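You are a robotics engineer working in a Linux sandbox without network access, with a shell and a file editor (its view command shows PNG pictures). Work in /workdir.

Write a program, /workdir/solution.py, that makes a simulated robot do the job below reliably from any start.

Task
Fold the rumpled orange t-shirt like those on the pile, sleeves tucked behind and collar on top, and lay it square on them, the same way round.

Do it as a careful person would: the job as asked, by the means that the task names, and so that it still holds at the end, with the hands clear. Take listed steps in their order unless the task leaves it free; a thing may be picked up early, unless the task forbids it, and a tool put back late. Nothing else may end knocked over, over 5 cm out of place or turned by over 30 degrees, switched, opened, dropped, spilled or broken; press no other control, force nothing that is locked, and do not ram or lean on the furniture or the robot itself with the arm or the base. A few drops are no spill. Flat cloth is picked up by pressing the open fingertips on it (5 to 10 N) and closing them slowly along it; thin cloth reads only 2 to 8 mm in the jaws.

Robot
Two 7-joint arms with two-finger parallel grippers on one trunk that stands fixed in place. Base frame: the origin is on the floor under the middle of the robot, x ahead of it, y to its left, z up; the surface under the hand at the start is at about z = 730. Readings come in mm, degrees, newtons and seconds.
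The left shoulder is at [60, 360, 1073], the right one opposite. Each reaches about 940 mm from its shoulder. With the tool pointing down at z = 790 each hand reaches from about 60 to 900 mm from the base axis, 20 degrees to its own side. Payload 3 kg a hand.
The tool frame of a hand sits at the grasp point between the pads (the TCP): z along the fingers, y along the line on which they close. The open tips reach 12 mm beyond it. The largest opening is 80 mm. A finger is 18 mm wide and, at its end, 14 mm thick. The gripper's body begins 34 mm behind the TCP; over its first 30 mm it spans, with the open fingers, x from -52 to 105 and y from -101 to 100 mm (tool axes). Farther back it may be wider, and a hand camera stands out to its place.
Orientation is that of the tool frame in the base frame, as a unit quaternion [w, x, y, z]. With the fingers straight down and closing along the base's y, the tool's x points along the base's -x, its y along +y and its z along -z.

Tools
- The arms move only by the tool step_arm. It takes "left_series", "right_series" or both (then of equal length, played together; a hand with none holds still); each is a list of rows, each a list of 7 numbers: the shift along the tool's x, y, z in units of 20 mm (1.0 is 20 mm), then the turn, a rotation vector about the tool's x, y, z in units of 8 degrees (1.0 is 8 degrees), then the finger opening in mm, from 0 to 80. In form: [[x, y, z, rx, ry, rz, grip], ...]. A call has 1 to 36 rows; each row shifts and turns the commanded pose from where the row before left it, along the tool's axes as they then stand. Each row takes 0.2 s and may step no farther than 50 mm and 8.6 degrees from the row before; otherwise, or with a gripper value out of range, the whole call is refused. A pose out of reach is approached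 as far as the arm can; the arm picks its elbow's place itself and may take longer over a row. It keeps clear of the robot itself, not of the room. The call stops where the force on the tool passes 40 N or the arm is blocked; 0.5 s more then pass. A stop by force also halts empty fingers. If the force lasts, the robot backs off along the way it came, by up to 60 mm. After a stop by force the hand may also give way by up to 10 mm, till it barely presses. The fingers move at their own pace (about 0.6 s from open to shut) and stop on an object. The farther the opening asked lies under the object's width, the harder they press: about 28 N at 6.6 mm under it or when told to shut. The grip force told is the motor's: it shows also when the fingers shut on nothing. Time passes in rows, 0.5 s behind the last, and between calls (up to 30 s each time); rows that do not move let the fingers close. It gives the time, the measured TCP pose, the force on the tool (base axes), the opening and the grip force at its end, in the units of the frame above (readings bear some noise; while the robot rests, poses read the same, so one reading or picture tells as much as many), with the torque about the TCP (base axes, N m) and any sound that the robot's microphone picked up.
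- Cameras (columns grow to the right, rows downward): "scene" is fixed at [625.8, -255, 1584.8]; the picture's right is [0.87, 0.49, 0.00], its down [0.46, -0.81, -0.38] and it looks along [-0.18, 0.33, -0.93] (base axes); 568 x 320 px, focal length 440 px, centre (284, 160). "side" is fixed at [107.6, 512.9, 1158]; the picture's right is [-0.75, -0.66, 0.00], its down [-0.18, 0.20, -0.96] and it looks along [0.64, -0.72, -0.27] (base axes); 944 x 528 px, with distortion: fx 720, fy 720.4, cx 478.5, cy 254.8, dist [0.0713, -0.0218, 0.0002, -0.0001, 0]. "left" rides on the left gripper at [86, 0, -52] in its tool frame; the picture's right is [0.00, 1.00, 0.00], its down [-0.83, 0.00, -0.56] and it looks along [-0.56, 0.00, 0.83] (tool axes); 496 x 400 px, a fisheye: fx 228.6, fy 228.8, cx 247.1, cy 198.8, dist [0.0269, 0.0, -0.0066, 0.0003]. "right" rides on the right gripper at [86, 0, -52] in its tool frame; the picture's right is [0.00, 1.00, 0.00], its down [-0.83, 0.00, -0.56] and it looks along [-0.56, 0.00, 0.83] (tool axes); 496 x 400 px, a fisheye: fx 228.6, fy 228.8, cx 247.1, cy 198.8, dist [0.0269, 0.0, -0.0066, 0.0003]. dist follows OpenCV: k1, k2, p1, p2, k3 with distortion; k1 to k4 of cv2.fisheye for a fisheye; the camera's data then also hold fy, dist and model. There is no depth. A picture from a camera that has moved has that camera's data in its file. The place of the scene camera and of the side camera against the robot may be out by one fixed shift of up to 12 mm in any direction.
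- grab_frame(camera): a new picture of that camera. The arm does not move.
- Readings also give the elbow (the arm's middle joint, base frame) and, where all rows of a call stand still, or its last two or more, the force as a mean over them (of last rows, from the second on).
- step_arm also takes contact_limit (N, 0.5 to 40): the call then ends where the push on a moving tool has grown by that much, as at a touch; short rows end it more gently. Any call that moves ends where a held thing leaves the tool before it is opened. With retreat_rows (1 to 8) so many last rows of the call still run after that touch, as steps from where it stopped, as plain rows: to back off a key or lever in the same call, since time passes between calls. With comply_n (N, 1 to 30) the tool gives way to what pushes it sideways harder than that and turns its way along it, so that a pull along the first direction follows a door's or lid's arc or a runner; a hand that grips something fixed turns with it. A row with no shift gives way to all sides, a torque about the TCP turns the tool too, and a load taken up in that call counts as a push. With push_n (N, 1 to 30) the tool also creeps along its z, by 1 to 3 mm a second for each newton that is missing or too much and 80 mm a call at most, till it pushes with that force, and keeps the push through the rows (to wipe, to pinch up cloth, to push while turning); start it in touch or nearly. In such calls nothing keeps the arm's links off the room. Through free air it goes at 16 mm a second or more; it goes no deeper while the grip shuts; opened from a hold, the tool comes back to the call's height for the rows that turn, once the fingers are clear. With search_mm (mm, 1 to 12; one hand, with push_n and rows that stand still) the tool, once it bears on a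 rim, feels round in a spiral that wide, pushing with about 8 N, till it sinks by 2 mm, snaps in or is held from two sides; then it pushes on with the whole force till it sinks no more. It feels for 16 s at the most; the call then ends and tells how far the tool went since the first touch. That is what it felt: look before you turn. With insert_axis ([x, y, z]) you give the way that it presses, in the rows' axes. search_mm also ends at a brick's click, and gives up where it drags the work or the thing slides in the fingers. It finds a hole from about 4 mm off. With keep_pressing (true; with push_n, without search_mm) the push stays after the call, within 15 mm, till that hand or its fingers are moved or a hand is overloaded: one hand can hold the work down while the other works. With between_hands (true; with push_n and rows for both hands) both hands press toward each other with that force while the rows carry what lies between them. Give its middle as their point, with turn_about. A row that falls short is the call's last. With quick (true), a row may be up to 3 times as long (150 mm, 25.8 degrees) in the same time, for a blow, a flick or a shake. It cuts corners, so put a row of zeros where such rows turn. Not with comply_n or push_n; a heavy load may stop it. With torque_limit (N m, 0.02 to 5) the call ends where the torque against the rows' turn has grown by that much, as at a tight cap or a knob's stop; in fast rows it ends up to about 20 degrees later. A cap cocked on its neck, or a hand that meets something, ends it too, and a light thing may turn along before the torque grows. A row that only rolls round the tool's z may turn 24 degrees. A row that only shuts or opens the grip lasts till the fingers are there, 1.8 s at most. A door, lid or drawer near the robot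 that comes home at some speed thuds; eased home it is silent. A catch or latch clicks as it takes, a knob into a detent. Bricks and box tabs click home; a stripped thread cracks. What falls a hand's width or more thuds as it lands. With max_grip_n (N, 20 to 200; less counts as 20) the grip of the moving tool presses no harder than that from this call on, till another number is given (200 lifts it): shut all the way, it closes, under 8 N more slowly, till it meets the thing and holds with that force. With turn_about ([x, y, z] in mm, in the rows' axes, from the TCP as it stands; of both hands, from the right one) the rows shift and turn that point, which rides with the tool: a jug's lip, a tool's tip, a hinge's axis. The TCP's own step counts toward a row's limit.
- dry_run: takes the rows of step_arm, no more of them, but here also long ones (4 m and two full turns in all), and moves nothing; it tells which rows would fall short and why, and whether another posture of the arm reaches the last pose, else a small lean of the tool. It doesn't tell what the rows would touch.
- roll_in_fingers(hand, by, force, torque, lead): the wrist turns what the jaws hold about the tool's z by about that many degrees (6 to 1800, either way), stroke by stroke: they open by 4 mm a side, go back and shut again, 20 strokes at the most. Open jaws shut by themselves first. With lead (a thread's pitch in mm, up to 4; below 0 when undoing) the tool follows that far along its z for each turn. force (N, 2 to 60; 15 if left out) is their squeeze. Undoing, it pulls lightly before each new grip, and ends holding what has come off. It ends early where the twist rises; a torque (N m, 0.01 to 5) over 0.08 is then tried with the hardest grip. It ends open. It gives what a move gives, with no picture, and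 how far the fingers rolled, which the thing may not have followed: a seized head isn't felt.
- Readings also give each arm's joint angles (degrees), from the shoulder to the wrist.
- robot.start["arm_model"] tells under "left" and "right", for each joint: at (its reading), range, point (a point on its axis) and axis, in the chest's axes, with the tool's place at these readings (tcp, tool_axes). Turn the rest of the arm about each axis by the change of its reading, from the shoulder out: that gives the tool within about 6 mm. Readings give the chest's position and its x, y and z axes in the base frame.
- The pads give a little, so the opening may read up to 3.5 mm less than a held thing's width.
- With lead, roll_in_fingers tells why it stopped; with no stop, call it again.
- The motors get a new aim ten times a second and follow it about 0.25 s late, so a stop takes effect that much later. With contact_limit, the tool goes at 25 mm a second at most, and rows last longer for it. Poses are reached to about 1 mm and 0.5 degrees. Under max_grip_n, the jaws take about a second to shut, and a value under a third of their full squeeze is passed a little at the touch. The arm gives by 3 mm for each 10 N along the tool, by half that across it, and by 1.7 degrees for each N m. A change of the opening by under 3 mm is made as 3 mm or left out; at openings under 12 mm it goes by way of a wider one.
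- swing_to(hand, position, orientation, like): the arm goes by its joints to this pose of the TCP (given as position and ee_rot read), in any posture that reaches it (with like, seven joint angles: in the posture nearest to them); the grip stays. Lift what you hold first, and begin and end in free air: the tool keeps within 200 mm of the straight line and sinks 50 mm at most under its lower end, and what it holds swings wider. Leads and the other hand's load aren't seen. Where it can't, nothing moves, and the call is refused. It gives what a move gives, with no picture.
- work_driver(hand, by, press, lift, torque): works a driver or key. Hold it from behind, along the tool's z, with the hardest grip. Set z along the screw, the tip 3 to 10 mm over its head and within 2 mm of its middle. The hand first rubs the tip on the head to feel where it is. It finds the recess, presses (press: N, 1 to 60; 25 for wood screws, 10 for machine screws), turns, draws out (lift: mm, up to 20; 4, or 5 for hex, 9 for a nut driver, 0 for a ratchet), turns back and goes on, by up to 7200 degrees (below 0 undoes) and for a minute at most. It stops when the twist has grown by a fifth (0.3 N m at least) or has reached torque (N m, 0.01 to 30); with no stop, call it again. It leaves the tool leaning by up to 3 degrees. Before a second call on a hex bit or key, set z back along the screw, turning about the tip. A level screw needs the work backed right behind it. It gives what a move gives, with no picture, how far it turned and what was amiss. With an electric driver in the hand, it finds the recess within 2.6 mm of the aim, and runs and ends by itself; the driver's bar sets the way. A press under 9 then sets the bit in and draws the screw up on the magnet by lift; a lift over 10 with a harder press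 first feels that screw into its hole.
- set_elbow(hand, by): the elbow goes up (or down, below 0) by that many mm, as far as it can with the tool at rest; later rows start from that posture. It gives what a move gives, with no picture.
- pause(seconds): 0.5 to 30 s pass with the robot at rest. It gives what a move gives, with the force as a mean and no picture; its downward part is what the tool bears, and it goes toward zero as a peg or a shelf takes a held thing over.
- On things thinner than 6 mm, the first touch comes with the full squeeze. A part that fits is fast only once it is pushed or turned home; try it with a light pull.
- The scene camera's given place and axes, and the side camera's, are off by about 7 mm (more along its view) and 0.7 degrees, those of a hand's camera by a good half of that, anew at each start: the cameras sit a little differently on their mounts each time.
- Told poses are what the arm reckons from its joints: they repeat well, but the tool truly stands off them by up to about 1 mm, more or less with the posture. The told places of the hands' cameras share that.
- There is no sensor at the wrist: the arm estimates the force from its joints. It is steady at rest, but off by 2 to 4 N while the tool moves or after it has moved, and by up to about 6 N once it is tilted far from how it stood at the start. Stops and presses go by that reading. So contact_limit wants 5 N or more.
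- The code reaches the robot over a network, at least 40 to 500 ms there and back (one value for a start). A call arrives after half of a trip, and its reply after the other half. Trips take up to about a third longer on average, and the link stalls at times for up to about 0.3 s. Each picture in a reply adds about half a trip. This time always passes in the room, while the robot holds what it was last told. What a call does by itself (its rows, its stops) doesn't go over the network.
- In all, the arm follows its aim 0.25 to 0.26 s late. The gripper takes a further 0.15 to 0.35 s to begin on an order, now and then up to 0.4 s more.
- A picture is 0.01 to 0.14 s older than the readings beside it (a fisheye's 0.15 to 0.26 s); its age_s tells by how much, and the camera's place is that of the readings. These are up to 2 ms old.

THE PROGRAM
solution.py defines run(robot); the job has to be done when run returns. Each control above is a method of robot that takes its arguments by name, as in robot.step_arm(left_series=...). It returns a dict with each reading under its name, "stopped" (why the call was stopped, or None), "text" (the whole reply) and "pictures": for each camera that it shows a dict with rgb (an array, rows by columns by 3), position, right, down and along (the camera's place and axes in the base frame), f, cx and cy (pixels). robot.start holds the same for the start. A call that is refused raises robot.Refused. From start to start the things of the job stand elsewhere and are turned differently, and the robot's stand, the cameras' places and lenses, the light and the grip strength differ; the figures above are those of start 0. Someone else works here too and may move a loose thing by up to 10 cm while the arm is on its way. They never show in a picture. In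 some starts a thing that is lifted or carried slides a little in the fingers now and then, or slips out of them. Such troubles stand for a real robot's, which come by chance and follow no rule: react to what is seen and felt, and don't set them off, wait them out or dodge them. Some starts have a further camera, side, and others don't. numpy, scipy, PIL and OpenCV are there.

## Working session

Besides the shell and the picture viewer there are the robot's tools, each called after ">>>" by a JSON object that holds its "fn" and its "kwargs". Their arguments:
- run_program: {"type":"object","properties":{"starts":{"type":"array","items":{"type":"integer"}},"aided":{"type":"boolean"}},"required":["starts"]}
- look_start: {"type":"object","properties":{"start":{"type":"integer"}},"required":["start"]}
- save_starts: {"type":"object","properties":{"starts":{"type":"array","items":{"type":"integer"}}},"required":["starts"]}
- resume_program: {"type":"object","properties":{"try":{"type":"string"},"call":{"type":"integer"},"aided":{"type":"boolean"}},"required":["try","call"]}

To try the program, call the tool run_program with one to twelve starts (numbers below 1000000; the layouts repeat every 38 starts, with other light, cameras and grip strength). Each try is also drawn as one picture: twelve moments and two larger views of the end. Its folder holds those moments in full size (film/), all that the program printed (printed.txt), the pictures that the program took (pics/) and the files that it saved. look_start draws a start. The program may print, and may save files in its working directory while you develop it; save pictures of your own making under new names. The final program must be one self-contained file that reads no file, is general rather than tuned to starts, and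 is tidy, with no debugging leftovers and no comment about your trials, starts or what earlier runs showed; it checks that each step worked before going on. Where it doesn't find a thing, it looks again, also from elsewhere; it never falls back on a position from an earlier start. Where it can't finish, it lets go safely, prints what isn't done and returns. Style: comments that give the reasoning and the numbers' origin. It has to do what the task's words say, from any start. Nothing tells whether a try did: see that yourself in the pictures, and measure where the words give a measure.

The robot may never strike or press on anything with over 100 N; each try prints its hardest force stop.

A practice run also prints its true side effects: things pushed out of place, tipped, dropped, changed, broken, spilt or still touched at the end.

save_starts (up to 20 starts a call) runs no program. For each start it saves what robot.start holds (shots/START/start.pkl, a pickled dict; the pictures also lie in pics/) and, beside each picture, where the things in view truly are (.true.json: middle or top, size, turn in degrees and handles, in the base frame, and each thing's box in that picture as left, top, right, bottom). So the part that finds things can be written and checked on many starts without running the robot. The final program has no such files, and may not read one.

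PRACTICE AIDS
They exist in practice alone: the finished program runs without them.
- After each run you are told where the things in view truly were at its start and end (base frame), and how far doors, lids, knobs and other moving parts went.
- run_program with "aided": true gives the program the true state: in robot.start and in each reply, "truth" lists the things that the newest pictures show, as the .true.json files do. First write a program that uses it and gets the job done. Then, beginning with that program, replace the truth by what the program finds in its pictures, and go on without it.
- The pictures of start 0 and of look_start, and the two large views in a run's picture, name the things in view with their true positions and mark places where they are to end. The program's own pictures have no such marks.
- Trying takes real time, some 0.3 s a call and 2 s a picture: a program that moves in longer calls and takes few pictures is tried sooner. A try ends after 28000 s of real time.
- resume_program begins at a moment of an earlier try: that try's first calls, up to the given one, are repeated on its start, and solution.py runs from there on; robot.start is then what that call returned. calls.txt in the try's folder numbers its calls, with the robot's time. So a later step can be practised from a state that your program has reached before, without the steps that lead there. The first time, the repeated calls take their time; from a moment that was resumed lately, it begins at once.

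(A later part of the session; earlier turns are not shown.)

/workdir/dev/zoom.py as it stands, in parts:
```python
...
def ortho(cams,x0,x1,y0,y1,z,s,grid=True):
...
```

View /workdir/view/a.jpg

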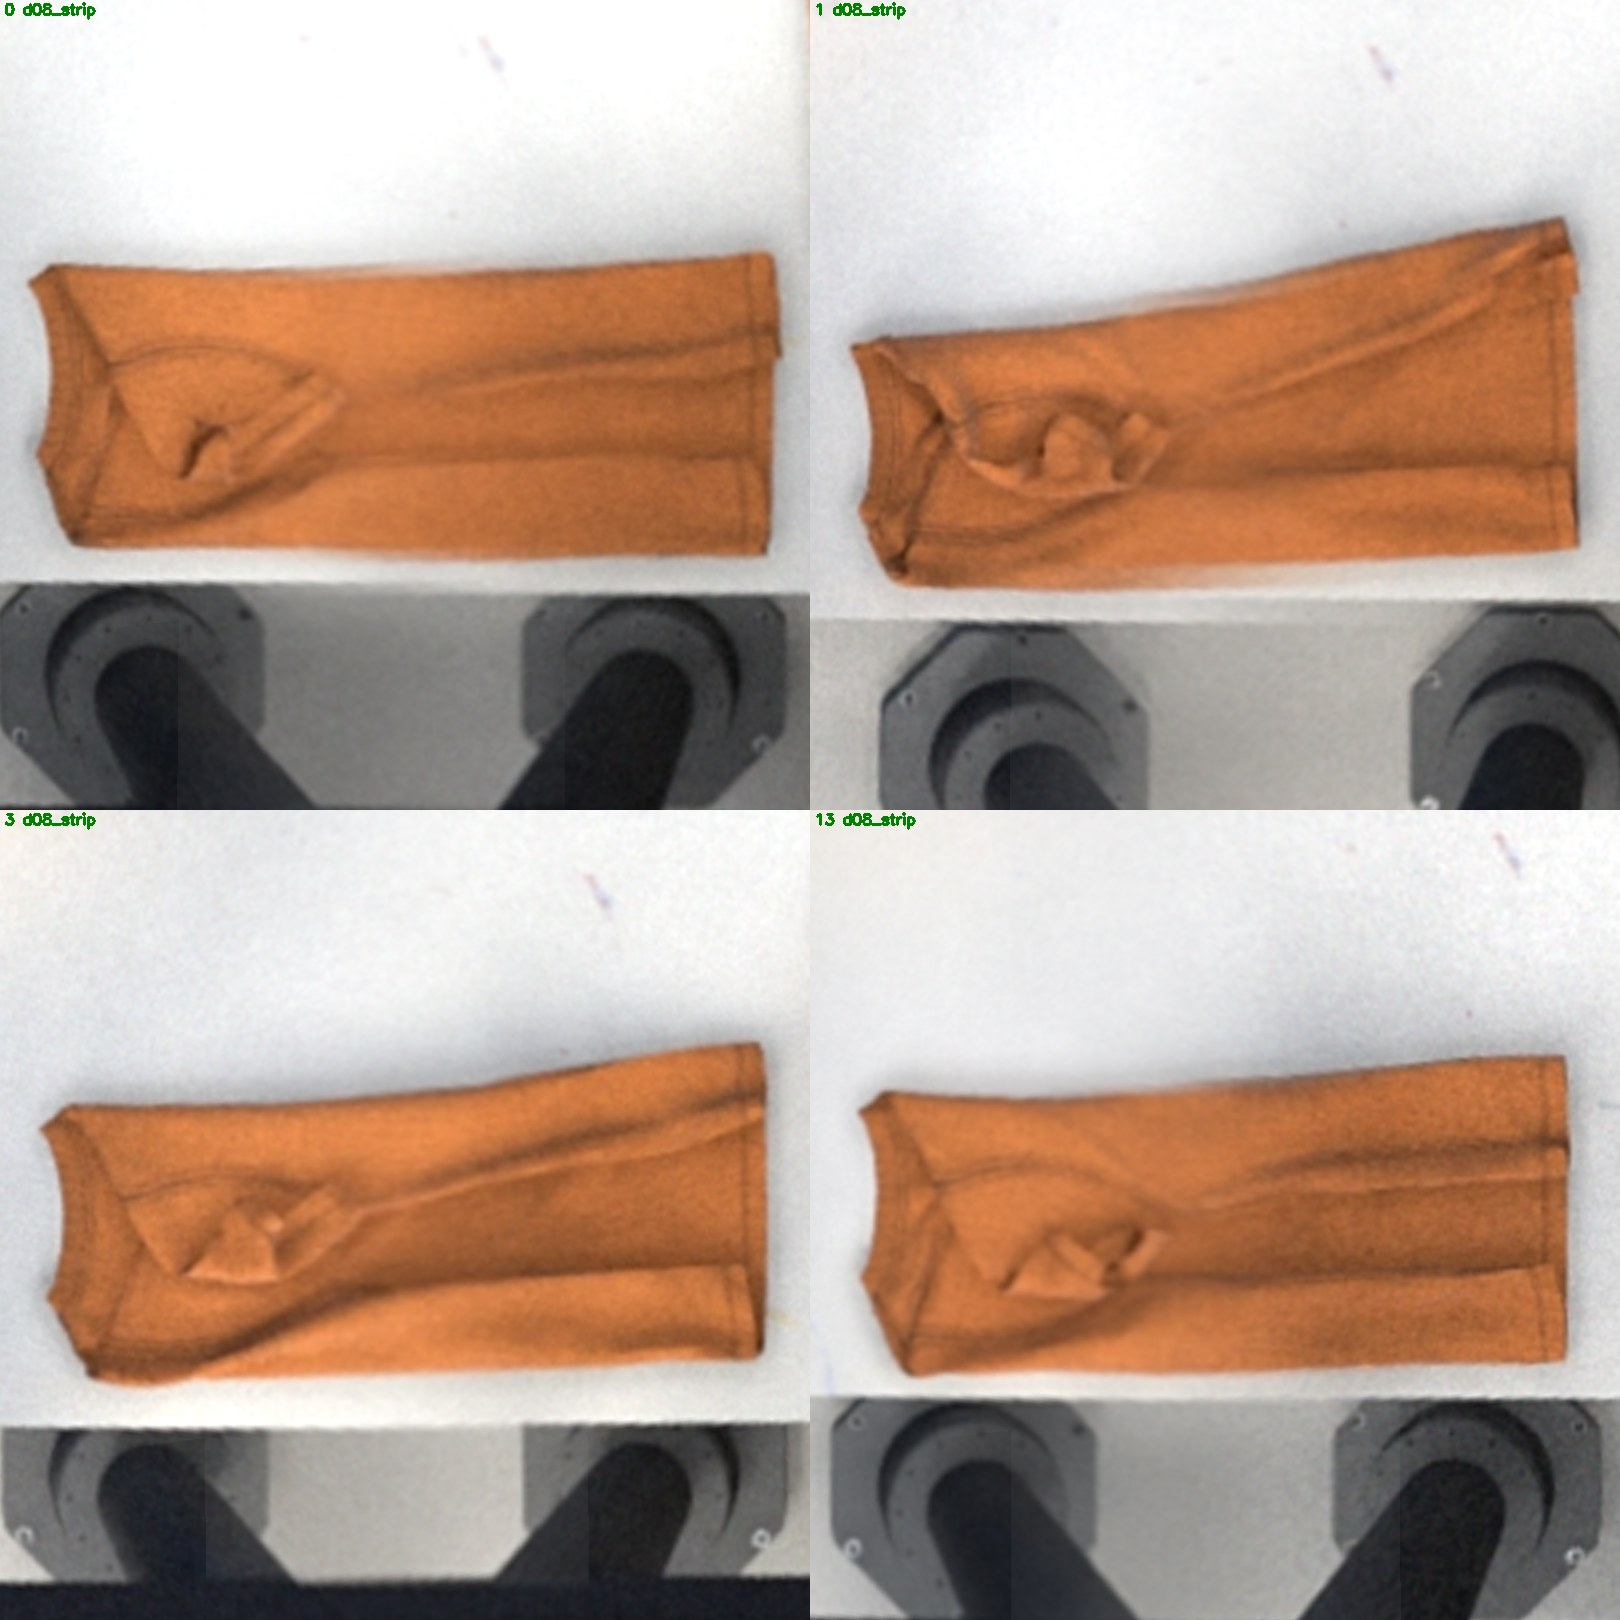

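```bash
cd /workdir && cp src/c_job.py dev/c_job_015.py && cp src/a_motion.py dev/a_motion_015.py && grep -B3 -A1 "stopped in row" runs/015_start{2,7,11}/log.txt | grep "#" | sed 's/runs.015_//' | cut -c1-230 | head -14; grep -B8 "^Traceback" runs/015_start16/log.txt | cut -c1-260; python3 - <<'E'
import sys,pickle,cv2,numpy as np
sys.path.insert(0,'/workdir/dev')
from zoom import *
im=cv2.imread(sorted(__import__('glob').glob('/workdir/runs/015_start0/pics/*right*'))[0])
cams=pickle.load(open('/workdir/runs/015_start0/d01_survey.pkl','rb'))
a=ortho([cams[1]],686-170,686+170,-355-170,-355+170,765,2.0,False)
b=cv2.resize(cv2.imread('/workdir/runs/015_start11/s10_carry_side.jpg')[200:460,380:720],None,fx=680/260,fy=680/260,interpolation=cv2.INTER_CUBIC)
cv2.imwrite('/workdir/view/a.jpg',np.hstack([a[:680],b[:680]]))
E
```

```text
start2/log.txt-#113 pic side corners=[[704,-130,785],[535,4,780],[423,-164,795],[583,-267,777]] top_z=809 own_corners=[[680,-92,776],[596,-229,781],[613,-116,790],[596,-137,784]] lies_open=0.27 neck=[662,-181,773] P[559,-141]-30 P
start2/log.txt-#115 [1400s t=279.5] step 1  | l [513,-13,799] F[2,1,-1] w43.8 q[34,36,-8,125,-62,-20,-22] | r [429,-155,798] F[0,1,0] w43.6 q[-52,52,72,153,-121,59,58] 
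start2/log.txt-#116 [1407s t=281.8] step 5  | l [481,4,901] F[0,0,0] w43.8 q[-31,32,65,135,-43,21,-53] | r [398,-136,902] F[1,0,0] w43.6 q[-71,54,96,158,-93,54,38] 
start2/log.txt:#117 [1408s t=283.5] step 4  | l [482,99,970] F[0,2,1] w43.8 q[-63,35,92,137,-30,45,-70] | r [400,-227,969] F[2,2,2] w43.6 q[-98,68,109,162,-71,61,7] stopped in row 4 (right hand): the arm was blocked (forearm on so
start7/log.txt-#132 dry every row is in reach
start7/log.txt-#133 [1405s t=285.1] step 9  | r [374,-173,746] F[0,-1,-1] w80.0 q[-94,-34,133,160,-27,-10,104] 
start7/log.txt:#134 [1417s t=287.0] step 15  | r [418,-201,748] F[0,-2,0] w80.0 q[-105,-34,134,156,-30,-11,99] stopped in row 7 (right hand): the force on the tool passed its limit at 40 N (the readings are from after the stop); t
start11/log.txt-#141 dry every row is in reach
start11/log.txt-#142 [1365s t=311.4] step 9  | r [443,-79,747] F[1,-1,-2] w80.1 q[61,31,-24,138,-45,11,119] 
start11/log.txt:#143 [1412s t=316.5] step 26  | r [642,-213,746] F[1,2,0] w80.1 q[31,41,-17,119,-28,10,80] stopped in row 23 (right hand): the force on the tool passed its limit at 40 N (the readings are from after the stop); the 
#70 [1028s t=181.3] step 12  | l [608,-59,950] F[-1,1,1] w35.9 q[38,30,-4,95,18,52,-152] | r [445,-319,950] F[0,1,0] w35.9 q[32,-25,-33,171,2,9,-8] 
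#71 [1030s t=184.3] swin 0 {'hand': 'left'} | l [609,-58,950] F[0,-1,2] w35.9 q[-15,53,65,94,-41,59,-119] 
swing refused it found no way there; nothing moved
#72 dry every row is in reach
PERFORM half_fold 34 {(1.0, 1.0): inf}
pitch {'left': np.float64(5.0), 'right': np.float64(22.0)}
#73 [1033s t=187.4] step 4  | l [609,-188,831] F[1,0,3] w35.9 q[11,71,53,67,-44,58,-117] | r [445,-189,830] F[-1,1,-1] w35.9 q[156,-21,-127,162,33,-24,-16] 
#74 [1035s t=188.7] step 3  | l [610,-188,778] F[1,0,1] w35.9 q[20,78,48,52,-45,67,-119] | r [445,-189,798] F[-1,1,0] w35.9 q[164,-32,-130,155,52,-33,-33]  right hand out of reach, approached as far as the arm can: row 2 (row 2: joint 1, 6 at its end (1 is at 
Traceback (most recent call last):
```

View /workdir/view/a.jpg

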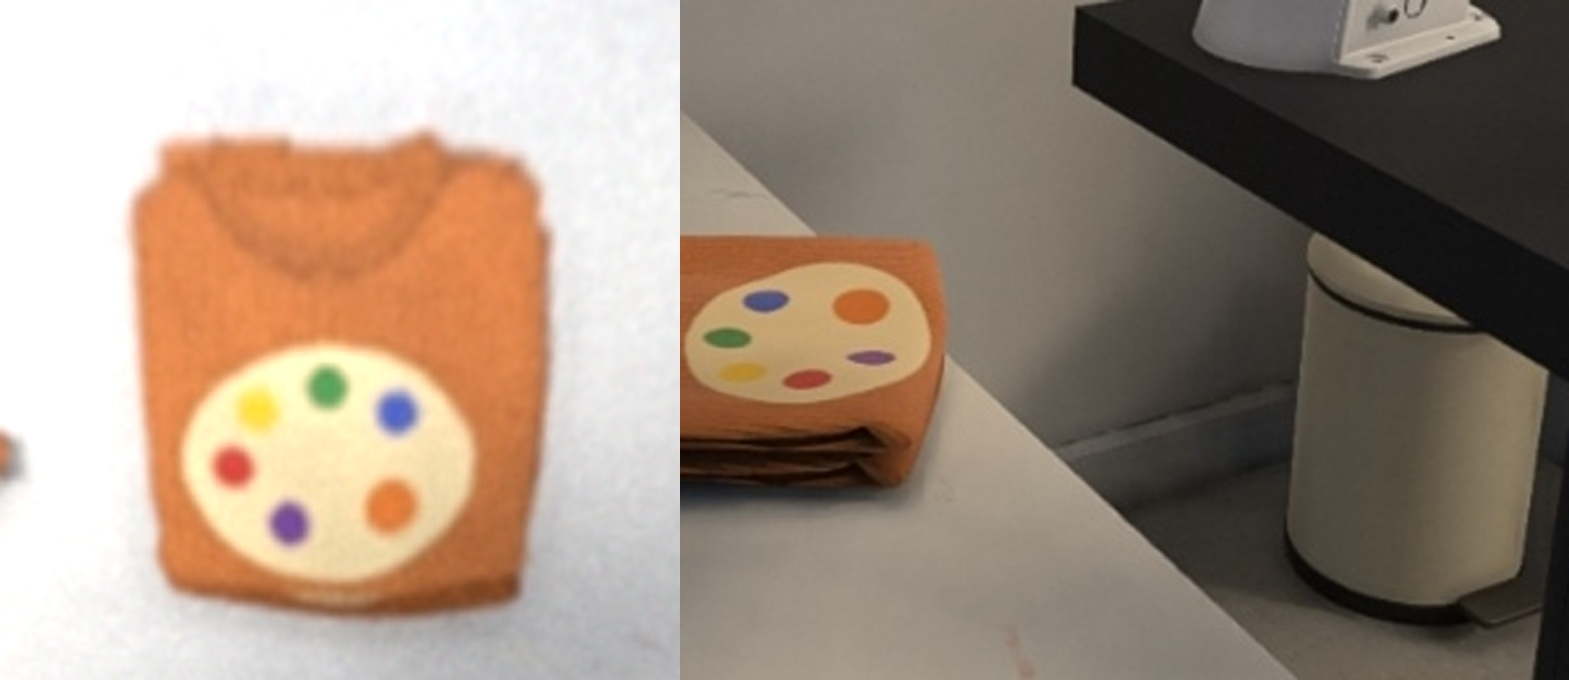

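```bash
cd /workdir && wc -l src/*.py && cat src/a_motion.py
```

```text
  257 src/a_motion.py
   78 src/b2_shape.py
  137 src/b_vision.py
  497 src/c_job.py
   54 src/z_dev.py
 1023 total
import itertools
import re

import cv2
import numpy as np
from scipy.spatial import cKDTree
from scipy.spatial.transform import Rotation, Slerp

TABLE = 730.0
HANDS = ("left", "right")
OUT = {"left": 1.0, "right": -1.0}      # sign of y on a hand's own side
SHOULDER = {h: np.array([60.0, 360.0 * OUT[h], 1073.0]) for h in HANDS}
DOWN = np.diag([-1.0, 1.0, -1.0])       # fingers down, closing along y
TIP = 12.0                              # the fingertips reach this far past the TCP


class Trouble(Exception):
    """A step did not come out as planned; the table has to be looked at anew."""


def other(hand):
    return "right" if hand == "left" else "left"


def unit(v):
    v = np.asarray(v, float)
    return v / max(np.linalg.norm(v), 1e-9)


def heading(v):
    return float(np.degrees(np.arctan2(v[1], v[0])))


def way(degrees):
    return np.array([np.cos(np.radians(degrees)), np.sin(np.radians(degrees))])


def wrap(degrees, middle=0.0, period=360.0):
    return (degrees - middle + period / 2) % period - period / 2 + middle


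# ---------------------------------------------------------------- moving

def spare_reach(hand, position, finger_axis):
    """How much farther (mm) the wrist could go. From the arm model: the wrist centre lies
    207 mm behind the TCP and 88 mm off the tool's axis, and at most 719 mm from the shoulder."""
    to_shoulder = SHOULDER[hand] - (position - 207.0 * finger_axis)
    along = np.sum(to_shoulder * finger_axis, -1)
    across = np.sqrt(np.maximum(np.sum(to_shoulder ** 2, -1) - along ** 2, 0.0))
    return 719.0 - np.hypot(along, across - 88.0)


def attitude(yaw, pitch, roll):
    """Tool axes. At yaw 0 the hand's camera is on the robot's side and looks ahead;
    a positive pitch swings the fingers ahead, a positive roll to the hand's left."""
    angles = np.stack([yaw, -np.asarray(pitch), roll], -1)
    return Rotation.from_euler("ZYX", angles, degrees=True).as_matrix() @ DOWN


def ease_of_reach(hand, position, finger_axis):
    """Zero where the wrist is neither stretched out nor folded up, else the mm that are missing.
    The elbow's range lets the wrist come no nearer to the shoulder than 212 mm."""
    spare = spare_reach(hand, position, finger_axis)
    return np.minimum(spare - 8.0, 0.0) + np.minimum(719.0 - spare - 228.0, 0.0)


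def leaned(hand, poses):
    """Tool axes for rows of poses, leaning to or from the shoulder as far as reach demands."""
    axes = attitude(poses[:, 3], poses[:, 4], poses[:, 5])
    out = poses[:, :3] - SHOULDER[hand]
    hinge = np.stack([out[:, 1], -out[:, 0], 0 * out[:, 0]], -1)
    hinge /= np.linalg.norm(hinge, axis=1, keepdims=True)
    z = axes[:, :, 2]
    hinge[spare_reach(hand, poses[:, :3], z) > 250] *= -1
    leans = np.radians(np.arange(0.0, 70.0, 0.5))[:, None, None]
    tried = (z * np.cos(leans) + np.cross(hinge, z) * np.sin(leans)
             + hinge * np.sum(hinge * z, -1, keepdims=True) * (1 - np.cos(leans)))
    best = np.argmax(ease_of_reach(hand, poses[:, :3], tried), 0)
    return Rotation.from_rotvec(hinge * leans[best, 0]).as_matrix() @ axes


def between(frames, places):
    """Poses at fractional places in a list of them; the fingers take each opening at once."""
    poses = np.stack([np.interp(places, np.arange(len(frames)), c) for c in frames.T], 1)
    poses[:, 6] = frames[np.ceil(places - 1e-6).astype(int), 6]
    return poses


def level_pitch(hand, position, yaw, wanted=0.0):
    """The pitch nearest to the wanted one that brings a spot in reach with both fingertips level.
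    Beyond 22 degrees the hand's camera would touch the table."""
    pitches = np.array(sorted(np.arange(-35.0, 22.5), key=lambda p: abs(p - wanted)))
    axes = attitude(yaw + 0 * pitches, pitches, 0 * pitches)
    return pitches[np.argmax(ease_of_reach(hand, np.asarray(position), axes[:, :, 2]))]


class Arms:
    """Both arms, steered by poses [x, y, z, yaw, pitch, roll, opening] in the base frame."""

    def __init__(self, robot):
        self.robot = robot
        self.now = robot.start
        self.script = None              # while a list, moves are noted in it and not made
        self.aim = {}
        for h in HANDS:
            self.aim[h] = np.full(7, 0.0 if self.now[h + "_grasp_force"] > 10 else min(self.opening(h), 80.0))
            self._take_measured(h)

    def at(self, hand):
        return np.array(self.now[hand + "_position"], float)

    def axes(self, hand):
        w, x, y, z = self.now[hand + "_ee_rot"]
        return Rotation.from_quat([x, y, z, w]).as_matrix()

    def opening(self, hand):
        return float(self.now[hand + "_grip_width"])

    def picture(self, hand):
        return self.robot.grab_frame(camera=hand)["pictures"][hand]

    def _take_measured(self, hand):
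        yaw, pitch, roll = Rotation.from_matrix(self.axes(hand) @ DOWN).as_euler("ZYX", degrees=True)
        self.aim[hand][:6] = [*self.at(hand), wrap(yaw, -60 * OUT[hand]), -pitch, roll]

    def _keyframes(self, hand, steps, count):
        """Each step is a dict that changes the pose, or some of xy, x, y, z, yaw, pitch, roll and grip."""
        slots = {"pose": slice(0, 7), "xy": slice(0, 2), "x": 0, "y": 1, "z": 2, "yaw": 3, "pitch": 4, "roll": 5, "grip": 6}
        frames = [self.aim[hand].copy()]
        for step in list(steps) + [{}] * (count - len(steps)):
            frames.append(frames[-1].copy())
            for name, value in step.items():
                frames[-1][slots[name]] = value
        return np.array(frames)

    def move(self, steps, pace=45.0, ease=0, wait=0, **options):
        """Take the hands through their lists of steps, in time with each other. pace is in mm a
        row; ease spreads the start and the stop over that many rows, so that hanging cloth
        swings less; wait adds rows at rest."""
        count = max(len(s) for s in steps.values())
        frames = {h: self._keyframes(h, steps.get(h, []), count) for h in HANDS}
        if self.script is not None:
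            self.script += [{h: frames[h][k + 1] for h in HANDS} for k in range(count)]
            self.aim = {h: frames[h][-1].copy() for h in HANDS}
            return
        grid = np.linspace(0, count, 60 * count + 1)
        dense, axes, cost = {}, {}, np.zeros(len(grid) - 1)
        for h in steps:
            dense[h] = between(frames[h], grid)
            axes[h] = Rotation.from_matrix(leaned(h, dense[h]))
            shift = np.linalg.norm(np.diff(dense[h][:, :3], axis=0), axis=1)
            turn = np.degrees((axes[h][:-1].inv() * axes[h][1:]).magnitude())
            cost = np.maximum(cost, np.maximum(shift / pace, turn / 7.5))   # a row turns 8.6 at most
        done = np.concatenate([[0.0], np.cumsum(cost + 1e-6)])
        rows = max(int(np.ceil(done[-1] + ease - 0.01)), 1)
        k = np.arange(rows) + 0.5
        speed = np.minimum(1.0, np.minimum(k, rows - k) / ease) if ease else np.ones(rows)
        place = np.interp(np.cumsum(speed) / speed.sum() * done[-1], done, np.arange(len(grid)))
        place = np.concatenate([place, place[-1:].repeat(wait)])
        paths = {h: (between(frames[h], place / 60), Slerp(np.arange(len(grid)), axes[h])(place).as_matrix()) for h in steps}
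        for first in range(0, len(place), 36):
            self._play({h: (p[first:first + 36], r[first:first + 36]) for h, (p, r) in paths.items()}, options)

    def rows(self, steps, **options):
        """Play the steps as they are, one to a row, and go on from the height where they end."""
        poses = {h: self._keyframes(h, steps[h], len(steps[h]))[1:] for h in steps}
        self._play({h: (p, leaned(h, p)) for h, p in poses.items()}, options)
        for h in steps:
            self.aim[h][2] = self.at(h)[2]

    def _series(self, paths, longest=(49.5, 8.5)):
        """Rows, each in the tool's axes as the row before leaves them."""
        series = {}
        for h, (poses, axes) in paths.items():
            position, frame, rows = self.at(h), self.axes(h), []
            for pose, wanted in zip(poses, axes):
                shift = frame.T @ (pose[:3] - position)
                turn = np.degrees(Rotation.from_matrix(frame.T @ wanted).as_rotvec())
                shift *= min(1.0, longest[0] / max(np.linalg.norm(shift), 1e-9))
                turn *= min(1.0, longest[1] / max(np.linalg.norm(turn), 1e-9))
                rows.append([*(shift / 20).tolist(), *(turn / 8).tolist(), float(pose[6])])
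                position = position + frame @ shift
                frame = frame @ Rotation.from_rotvec(turn, degrees=True).as_matrix()
            series[h + "_series"] = rows
        return series

    def _play(self, paths, options):
        self.now = self.robot.step_arm(**self._series(paths), **options)
        short = False
        for h, (poses, _) in paths.items():
            self.aim[h] = poses[-1].copy()
            if np.linalg.norm(self.at(h) - poses[-1, :3]) > 12 or self.now["stopped"]:
                short = True
                self._take_measured(h)
        if short:
            raise Trouble("a move fell short: %s" % (self.now["stopped"] or "out of reach"))

    def swing(self, hand, pose, elbow):
        """Go by the joints to a pose in free air, with the elbow from upright (0) to turned out (1).
        Turned out, it keeps the forearms apart, and the wrist from lining up with the forearm."""
        inward = -OUT[hand] * heading(pose[:2] - SHOULDER[hand][:2])
        like = [inward - 60 * elbow, 55 * elbow, 75 * elbow, 125, -60 * elbow, 55, inward + OUT[hand] * pose[3] + 20 * elbow]
        x, y, z, w = Rotation.from_matrix(leaned(hand, pose[None])[0]).as_quat().tolist()
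        try:
            self.now = self.robot.swing_to(hand=hand, position=pose[:3].tolist(), orientation=[w, x, y, z],
                                           like=[float(a) for a in like])
        except self.robot.Refused as refusal:
            log('swing refused', refusal)
            return
        self.aim[hand][:6] = pose[:6]
        if np.linalg.norm(self.at(hand) - pose[:3]) > 12 or self.now["stopped"]:
            self._take_measured(hand)

    def travel(self, goals, clear=TABLE + 200.0, upright=True):
        """Take empty hands up and over to poses in free air. An arm that has wound itself up goes
        by its joints instead, and so does one whose elbow has strayed from upright."""
        poses = {h: self._keyframes(h, [goals[h]], 1)[-1] for h in goals}
        try:
            self.move({h: [dict(z=max(self.aim[h][2], clear)), goals[h]] for h in goals})
        except Trouble:
            if "force" in str(self.now["stopped"]):
                raise
        for h in goals:
            if np.linalg.norm(self.at(h) - poses[h][:3]) > 12 or (upright and abs(self.now[h + "_joint angles"][2]) > 35):
                self.swing(h, poses[h], 0.0)
        if any(np.linalg.norm(self.at(h) - poses[h][:3]) > 12 for h in goals):
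            self.move({h: [goals[h]] for h in goals})

    def perform(self, act, hands=HANDS, elbow=0.0):
        """Carry out the moves of act, whose first pose is in free air. An arm cannot change its
        posture while it holds cloth, so a dry run first picks elbows that get through all of them."""
        aim, self.script = {h: self.aim[h].copy() for h in HANDS}, []
        try:
            act()
        finally:
            script, self.script, self.aim = self.script, None, aim
        frames = {h: np.array([s[h] for s in script]) for h in hands}
        self.travel({h: dict(pose=frames[h][0]) for h in hands}, upright=not elbow)
        places = np.linspace(0, len(script) - 1, 36 // (len(script) - 1) * (len(script) - 1) + 1)[1:]
        paths = {h: (between(frames[h], places), leaned(h, between(frames[h], places))) for h in hands}
        posture, got = dict.fromkeys(hands, 0.0), {}

        def adopt(elbows):
            for h, e in zip(hands, elbows):
                if posture[h] != e:
                    self.swing(h, frames[h][0], e)
                    posture[h] = e

        for elbows in sorted(itertools.product((0.0, 0.5, 1.0), repeat=len(hands)), key=lambda e: np.abs(np.subtract(e, elbow)).sum()):
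            adopt(elbows)
            text = self.robot.dry_run(**self._series(paths, (np.inf, np.inf)))["text"]
            got[elbows] = min([int(row) for row in re.findall(r"row (\d+):", text)], default=np.inf)
            if got[elbows] == np.inf:
                break
        adopt(max(got, key=got.get))
        log('PERFORM', act.__qualname__.split('.')[1], len(places), got)
        act()
```

```bash
cd /workdir && cat src/b_vision.py src/b2_shape.py
```

```text
# ---------------------------------------------------------------- seeing

CELL = 2.0                              # mm a pixel in the plan view, about what the cameras resolve
PLAN_X = np.arange(100.0, 1260.0, CELL)     # rows of the plan view
PLAN_Y = np.arange(-1000.0, 900.0, CELL)    # its columns


def project(camera, points):
    """Pixels of base-frame points in a hand's fisheye, and whether each is in free view."""
    ray = points - camera["position"]
    x, y, z = ray @ camera["right"], ray @ camera["down"], ray @ camera["along"]
    r = np.hypot(x, y) + 1e-9
    angle = np.arctan2(r, z)
    bent = angle * np.polyval([*camera["dist"][::-1], 1.0], angle ** 2)
    u = camera["cx"] + camera["f"] * bent * x / r
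    v = camera["cy"] + camera["fy"] * bent * y / r
    height, width = camera["rgb"].shape[:2]
    inside = (angle < 1.02) & (u > 2) & (u < width - 3) & (v > 2) & (v < height - 3)
    # The fingertips begin 13 degrees below the camera's axis, the gripper's body at 36;
    # open fingers leave a window of 14 degrees to each side between them.
    below, aside = np.arctan2(y, z), np.arctan2(abs(x), z)
    free = (below < np.radians(13)) | ((below < np.radians(35)) & (aside < np.radians(14)))
    return u, v, inside & free


def balanced(rgb):
    """Colours as shares of the grey table's, which takes out exposure and colour cast."""
    pixels = rgb.reshape(-1, 3)[::7].astype(np.float32) + 1
    grey = pixels[(np.ptp(pixels, axis=1) < 0.3 * pixels.max(1)) & (pixels.mean(1) > 60)]
    if len(grey) < 100:
        grey = pixels
    bright = grey.mean(1)
    table = np.median(grey[bright >= np.median(bright)], 0)
    return (rgb.astype(np.float32) + 3) / (table + 3)


class Plan:
    """The pictures of one moment, laid on a level plane at the given height."""

    def __init__(self, cameras, height, screen=None):
        """screen: the corners of a box, behind which nothing counts as seen."""
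        self.cameras = cameras
        grid = np.stack(np.broadcast_arrays(PLAN_X[:, None], PLAN_Y[None], height), -1).astype(np.float32)
        total, weight = 0.0, 0.0
        for camera in cameras:
            u, v, free = project(camera, grid)
            if screen is not None:
                eye = np.asarray(camera["position"])
                shade = eye[:2] + (screen - eye)[:, :2] * ((height - eye[2]) / (screen[:, 2:] - eye[2]))
                free &= ~filled(cv2.convexHull(shade.astype(np.float32))[:, 0])
            colour = cv2.remap(balanced(camera["rgb"]), u.astype(np.float32), v.astype(np.float32), cv2.INTER_LINEAR)
            # Steep views count most: raised cloth is displaced least in them.
            ray = grid - camera["position"]
            share = free * (ray[..., 2] ** 2 / np.sum(ray ** 2, -1)) ** 6
            total, weight = total + colour * share[..., None], weight + share
        self.seen = weight > 1e-7
        self.colour = np.where(self.seen[..., None], total / np.maximum(weight, 1e-7)[..., None], 1.0).astype(np.float32)
        smooth = cv2.GaussianBlur(self.colour, (0, 0), 0.8)
        self.light = smooth.mean(2)
        self.red = np.log(smooth[..., 0] / smooth[..., 1])
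        self.yellow = np.log(smooth[..., 1] / smooth[..., 2])
        # Against the table, red and yellow read 0.5 and 0.55 on the cloth, 0.22 and 0.35 on
        # wicker, and 0.07 and 0.3 on the print's cream ground.
        self.orange = (self.red > 0.31) & (self.yellow > 0.12)
        self.cream = opened((self.red < 0.14) & (self.red > -0.03) & (self.yellow > 0.17) & (self.light > 0.6), 3)

    def garments(self):
        """Filled masks of all orange things."""
        cloth = self.orange | (self.cream & grown(opened(self.orange, 5), 12))
        cloth = opened(cv2.morphologyEx(cloth.astype(np.uint8), cv2.MORPH_CLOSE, disc(2)), 2)
        found = []
        for contour in cv2.findContours(cloth.astype(np.uint8), cv2.RETR_EXTERNAL, cv2.CHAIN_APPROX_NONE)[0]:
            mask = cv2.drawContours(np.zeros(cloth.shape, np.uint8), [contour], -1, 1, -1) > 0
            if area(mask & self.orange) > 2500:
                found.append(mask)
        return found

    def prints(self):
        """Middle and heading (toward the collar) of each whole print: an oval of about 112 x 143 mm,
        lying across the chest, with a green dot on the collar's side."""
        ground = cv2.morphologyEx(self.cream.astype(np.uint8), cv2.MORPH_CLOSE, disc(8))
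        found = []
        for contour in cv2.findContours(ground, cv2.RETR_EXTERNAL, cv2.CHAIN_APPROX_NONE)[0]:
            if cv2.contourArea(contour) * CELL ** 2 < 5000:
                continue
            oval = cv2.fillConvexPoly(np.zeros_like(ground), cv2.convexHull(contour), 1) > 0
            green = points_of(oval & (self.red < -0.15) & (self.yellow > 0.05))
            if 8500 < area(oval) < 17000 and len(green) > 10:
                points = points_of(oval)
                middle = points.mean(0)
                by_dot = heading(green.mean(0) - middle)
                by_oval = wrap(heading(np.linalg.eigh(np.cov(points.T))[1][:, 0]), by_dot, 180)
                # A slanting view shears the two headings opposite ways, so their mean holds.
                found.append((middle, (by_dot + by_oval) / 2 + 1.3))
        return found


def disc(radius):
    n = 2 * int(round(radius / CELL)) + 1
    return cv2.getStructuringElement(cv2.MORPH_ELLIPSE, (n, n))


def opened(mask, radius):
    return cv2.morphologyEx(mask.astype(np.uint8), cv2.MORPH_OPEN, disc(radius)) > 0


def grown(mask, radius):
    return cv2.distanceTransform((~mask).astype(np.uint8), cv2.DIST_L2, 5) * CELL <= radius


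def area(mask):
    return float(np.count_nonzero(mask)) * CELL ** 2


def points_of(mask):
    return np.stack([PLAN_X[rows], PLAN_Y[columns]], 1)


def outline(mask):
    contours = cv2.findContours(mask.astype(np.uint8), cv2.RETR_EXTERNAL, cv2.CHAIN_APPROX_NONE)[0]
    pixels = max(contours, key=len)[:, 0]
    return np.stack([PLAN_X[pixels[:, 1]], PLAN_Y[pixels[:, 0]]], 1)


def filled(polygon):
    pixels = (np.asarray(polygon)[:, ::-1] - [PLAN_Y[0], PLAN_X[0]]) / CELL
    mask = np.zeros((len(PLAN_X), len(PLAN_Y)), np.uint8)
    return cv2.fillPoly(mask, [np.round(pixels * 8).astype(np.int32)], 1, shift=3) > 0


def tip_direction(mask, tip, radius=45.0):
    """The way that a tip of the outline points."""
    points = points_of(mask)
    return unit(tip - points[np.linalg.norm(points - tip, axis=1) < radius].mean(0))


# ---------------------------------------------------------------- the shirt's cut

# Measured on the shirt lying flat, in mm: (down from the collar, out from the middle line).
LENGTH, HALF_WIDTH = 488.0, 184.0
NECK, SHOULDER_SEAM, SLEEVE_TIP = (2.0, 57.0), (50.0, 150.0), (134.0, 267.0)
CUFF_END, ARMPIT = (217.0, 204.0), (204.0, 176.0)
HALF_CUT = np.array([(16.0, 0.0), (13.0, 35.0), NECK, (12.0, 68.0), SHOULDER_SEAM, (88.0, 215.0), SLEEVE_TIP,
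                     CUFF_END, ARMPIT, (LENGTH, HALF_WIDTH), (LENGTH, 0.0)])
CUT = np.vstack([HALF_CUT, HALF_CUT[-2:0:-1] * [1, -1]])


def resampled(polygon, step=5.0):
    """Evenly spaced points of a closed outline, with their outward normals."""
    x, y = np.asarray(polygon, float).T
    if np.sum(x * np.roll(y, -1) - y * np.roll(x, -1)) < 0:
        x, y = x[::-1], y[::-1]
    x, y = np.append(x, x[0]), np.append(y, y[0])
    run = np.concatenate([[0], np.cumsum(np.hypot(np.diff(x), np.diff(y)))])
    at = np.arange(0, run[-1], step)
    points = np.stack([np.interp(at, run, x), np.interp(at, run, y)], 1)
    along = np.roll(points, -2, 0) - np.roll(points, 2, 0)
    along /= np.linalg.norm(along, axis=1, keepdims=True) + 1e-9
    return points, along[:, ::-1] * [1, -1]


def turned(degrees):
    c, s = way(degrees)
    return np.array([[c, -s], [s, c]])


class Lie:
    """Where the cut lies best in an outline, of which only a part has to match."""

    def __init__(self, mask, cut=CUT, weights=None):
        self.mask = mask
        self.rim, self.normals = resampled(outline(mask))
        self.cut, self.cut_normals = resampled(cut)
        # Straight sides and hem match any fold line, so the shaped upper edge counts for more.
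        self.weights = np.where(self.cut[:, 0] < CUFF_END[0] + 2, 1.0, 0.35)
        self.tree = cKDTree(self.rim)
        found = [self._refined(*guess) for guess in self._voted()]
        self.score, self.angle, self.origin, self.matched = max(found, key=lambda f: f[0])

    def _voted(self):
        """Each pair of points with like normals votes for the shift that joins them."""
        peaks = []
        for angle in range(0, 360, 4):
            rotation = turned(angle)
            i, j = np.nonzero(self.cut_normals @ rotation.T @ self.normals.T > np.cos(np.radians(12)))
            shifts = self.rim[j] - self.cut[i] @ rotation.T
            cells = np.floor((shifts - shifts.min(0)) / 6).astype(int)
            votes = np.zeros(cells.max(0) + 1, np.float32)
            np.add.at(votes, tuple(cells.T), self.weights[i])
            votes = cv2.GaussianBlur(votes, (0, 0), 1.0)
            best = np.unravel_index(np.argmax(votes), votes.shape)
            peaks.append((votes[best], angle, shifts.min(0) + (np.array(best) + 0.5) * 6))
        return [p[1:] for p in sorted(peaks, key=lambda p: -p[0])[:14]]

    def _refined(self, angle, origin):
        for spread in (14, 12, 10, 8, 7, 6, 6, 6):
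            arms, normals = self.cut @ turned(angle).T, self.cut_normals @ turned(angle).T
            distance, j = self.tree.query(arms + origin)
            matched = np.exp(-(distance / spread) ** 2 / 2) * (np.sum(normals * self.normals[j], 1) > 0.85)
            share = (matched * self.weights)[:, None]
            rows = np.column_stack([normals, (arms[:, 0] * normals[:, 1] - arms[:, 1] * normals[:, 0]) / 200])
            error = np.sum((self.rim[j] - arms - origin) * normals, 1)
            step = np.linalg.solve(rows.T @ (rows * share) + 0.5 * np.eye(3), (rows * share).T @ error)
            origin, angle = origin + step[:2], angle + np.degrees(step[2] / 200)
        # Folds only take cloth inward, so what lies outside the cut speaks against a match.
        spilled = area(self.mask & ~grown(filled(self.cut @ turned(angle).T + origin), 12))
        return 5.0 * np.sum(share) - spilled / 150, wrap(angle), origin, matched

    def place(self, down, out):
        return self.origin + turned(self.angle) @ [down, out]

    def local(self, points):
        return (np.asarray(points) - self.origin) @ turned(self.angle)
```

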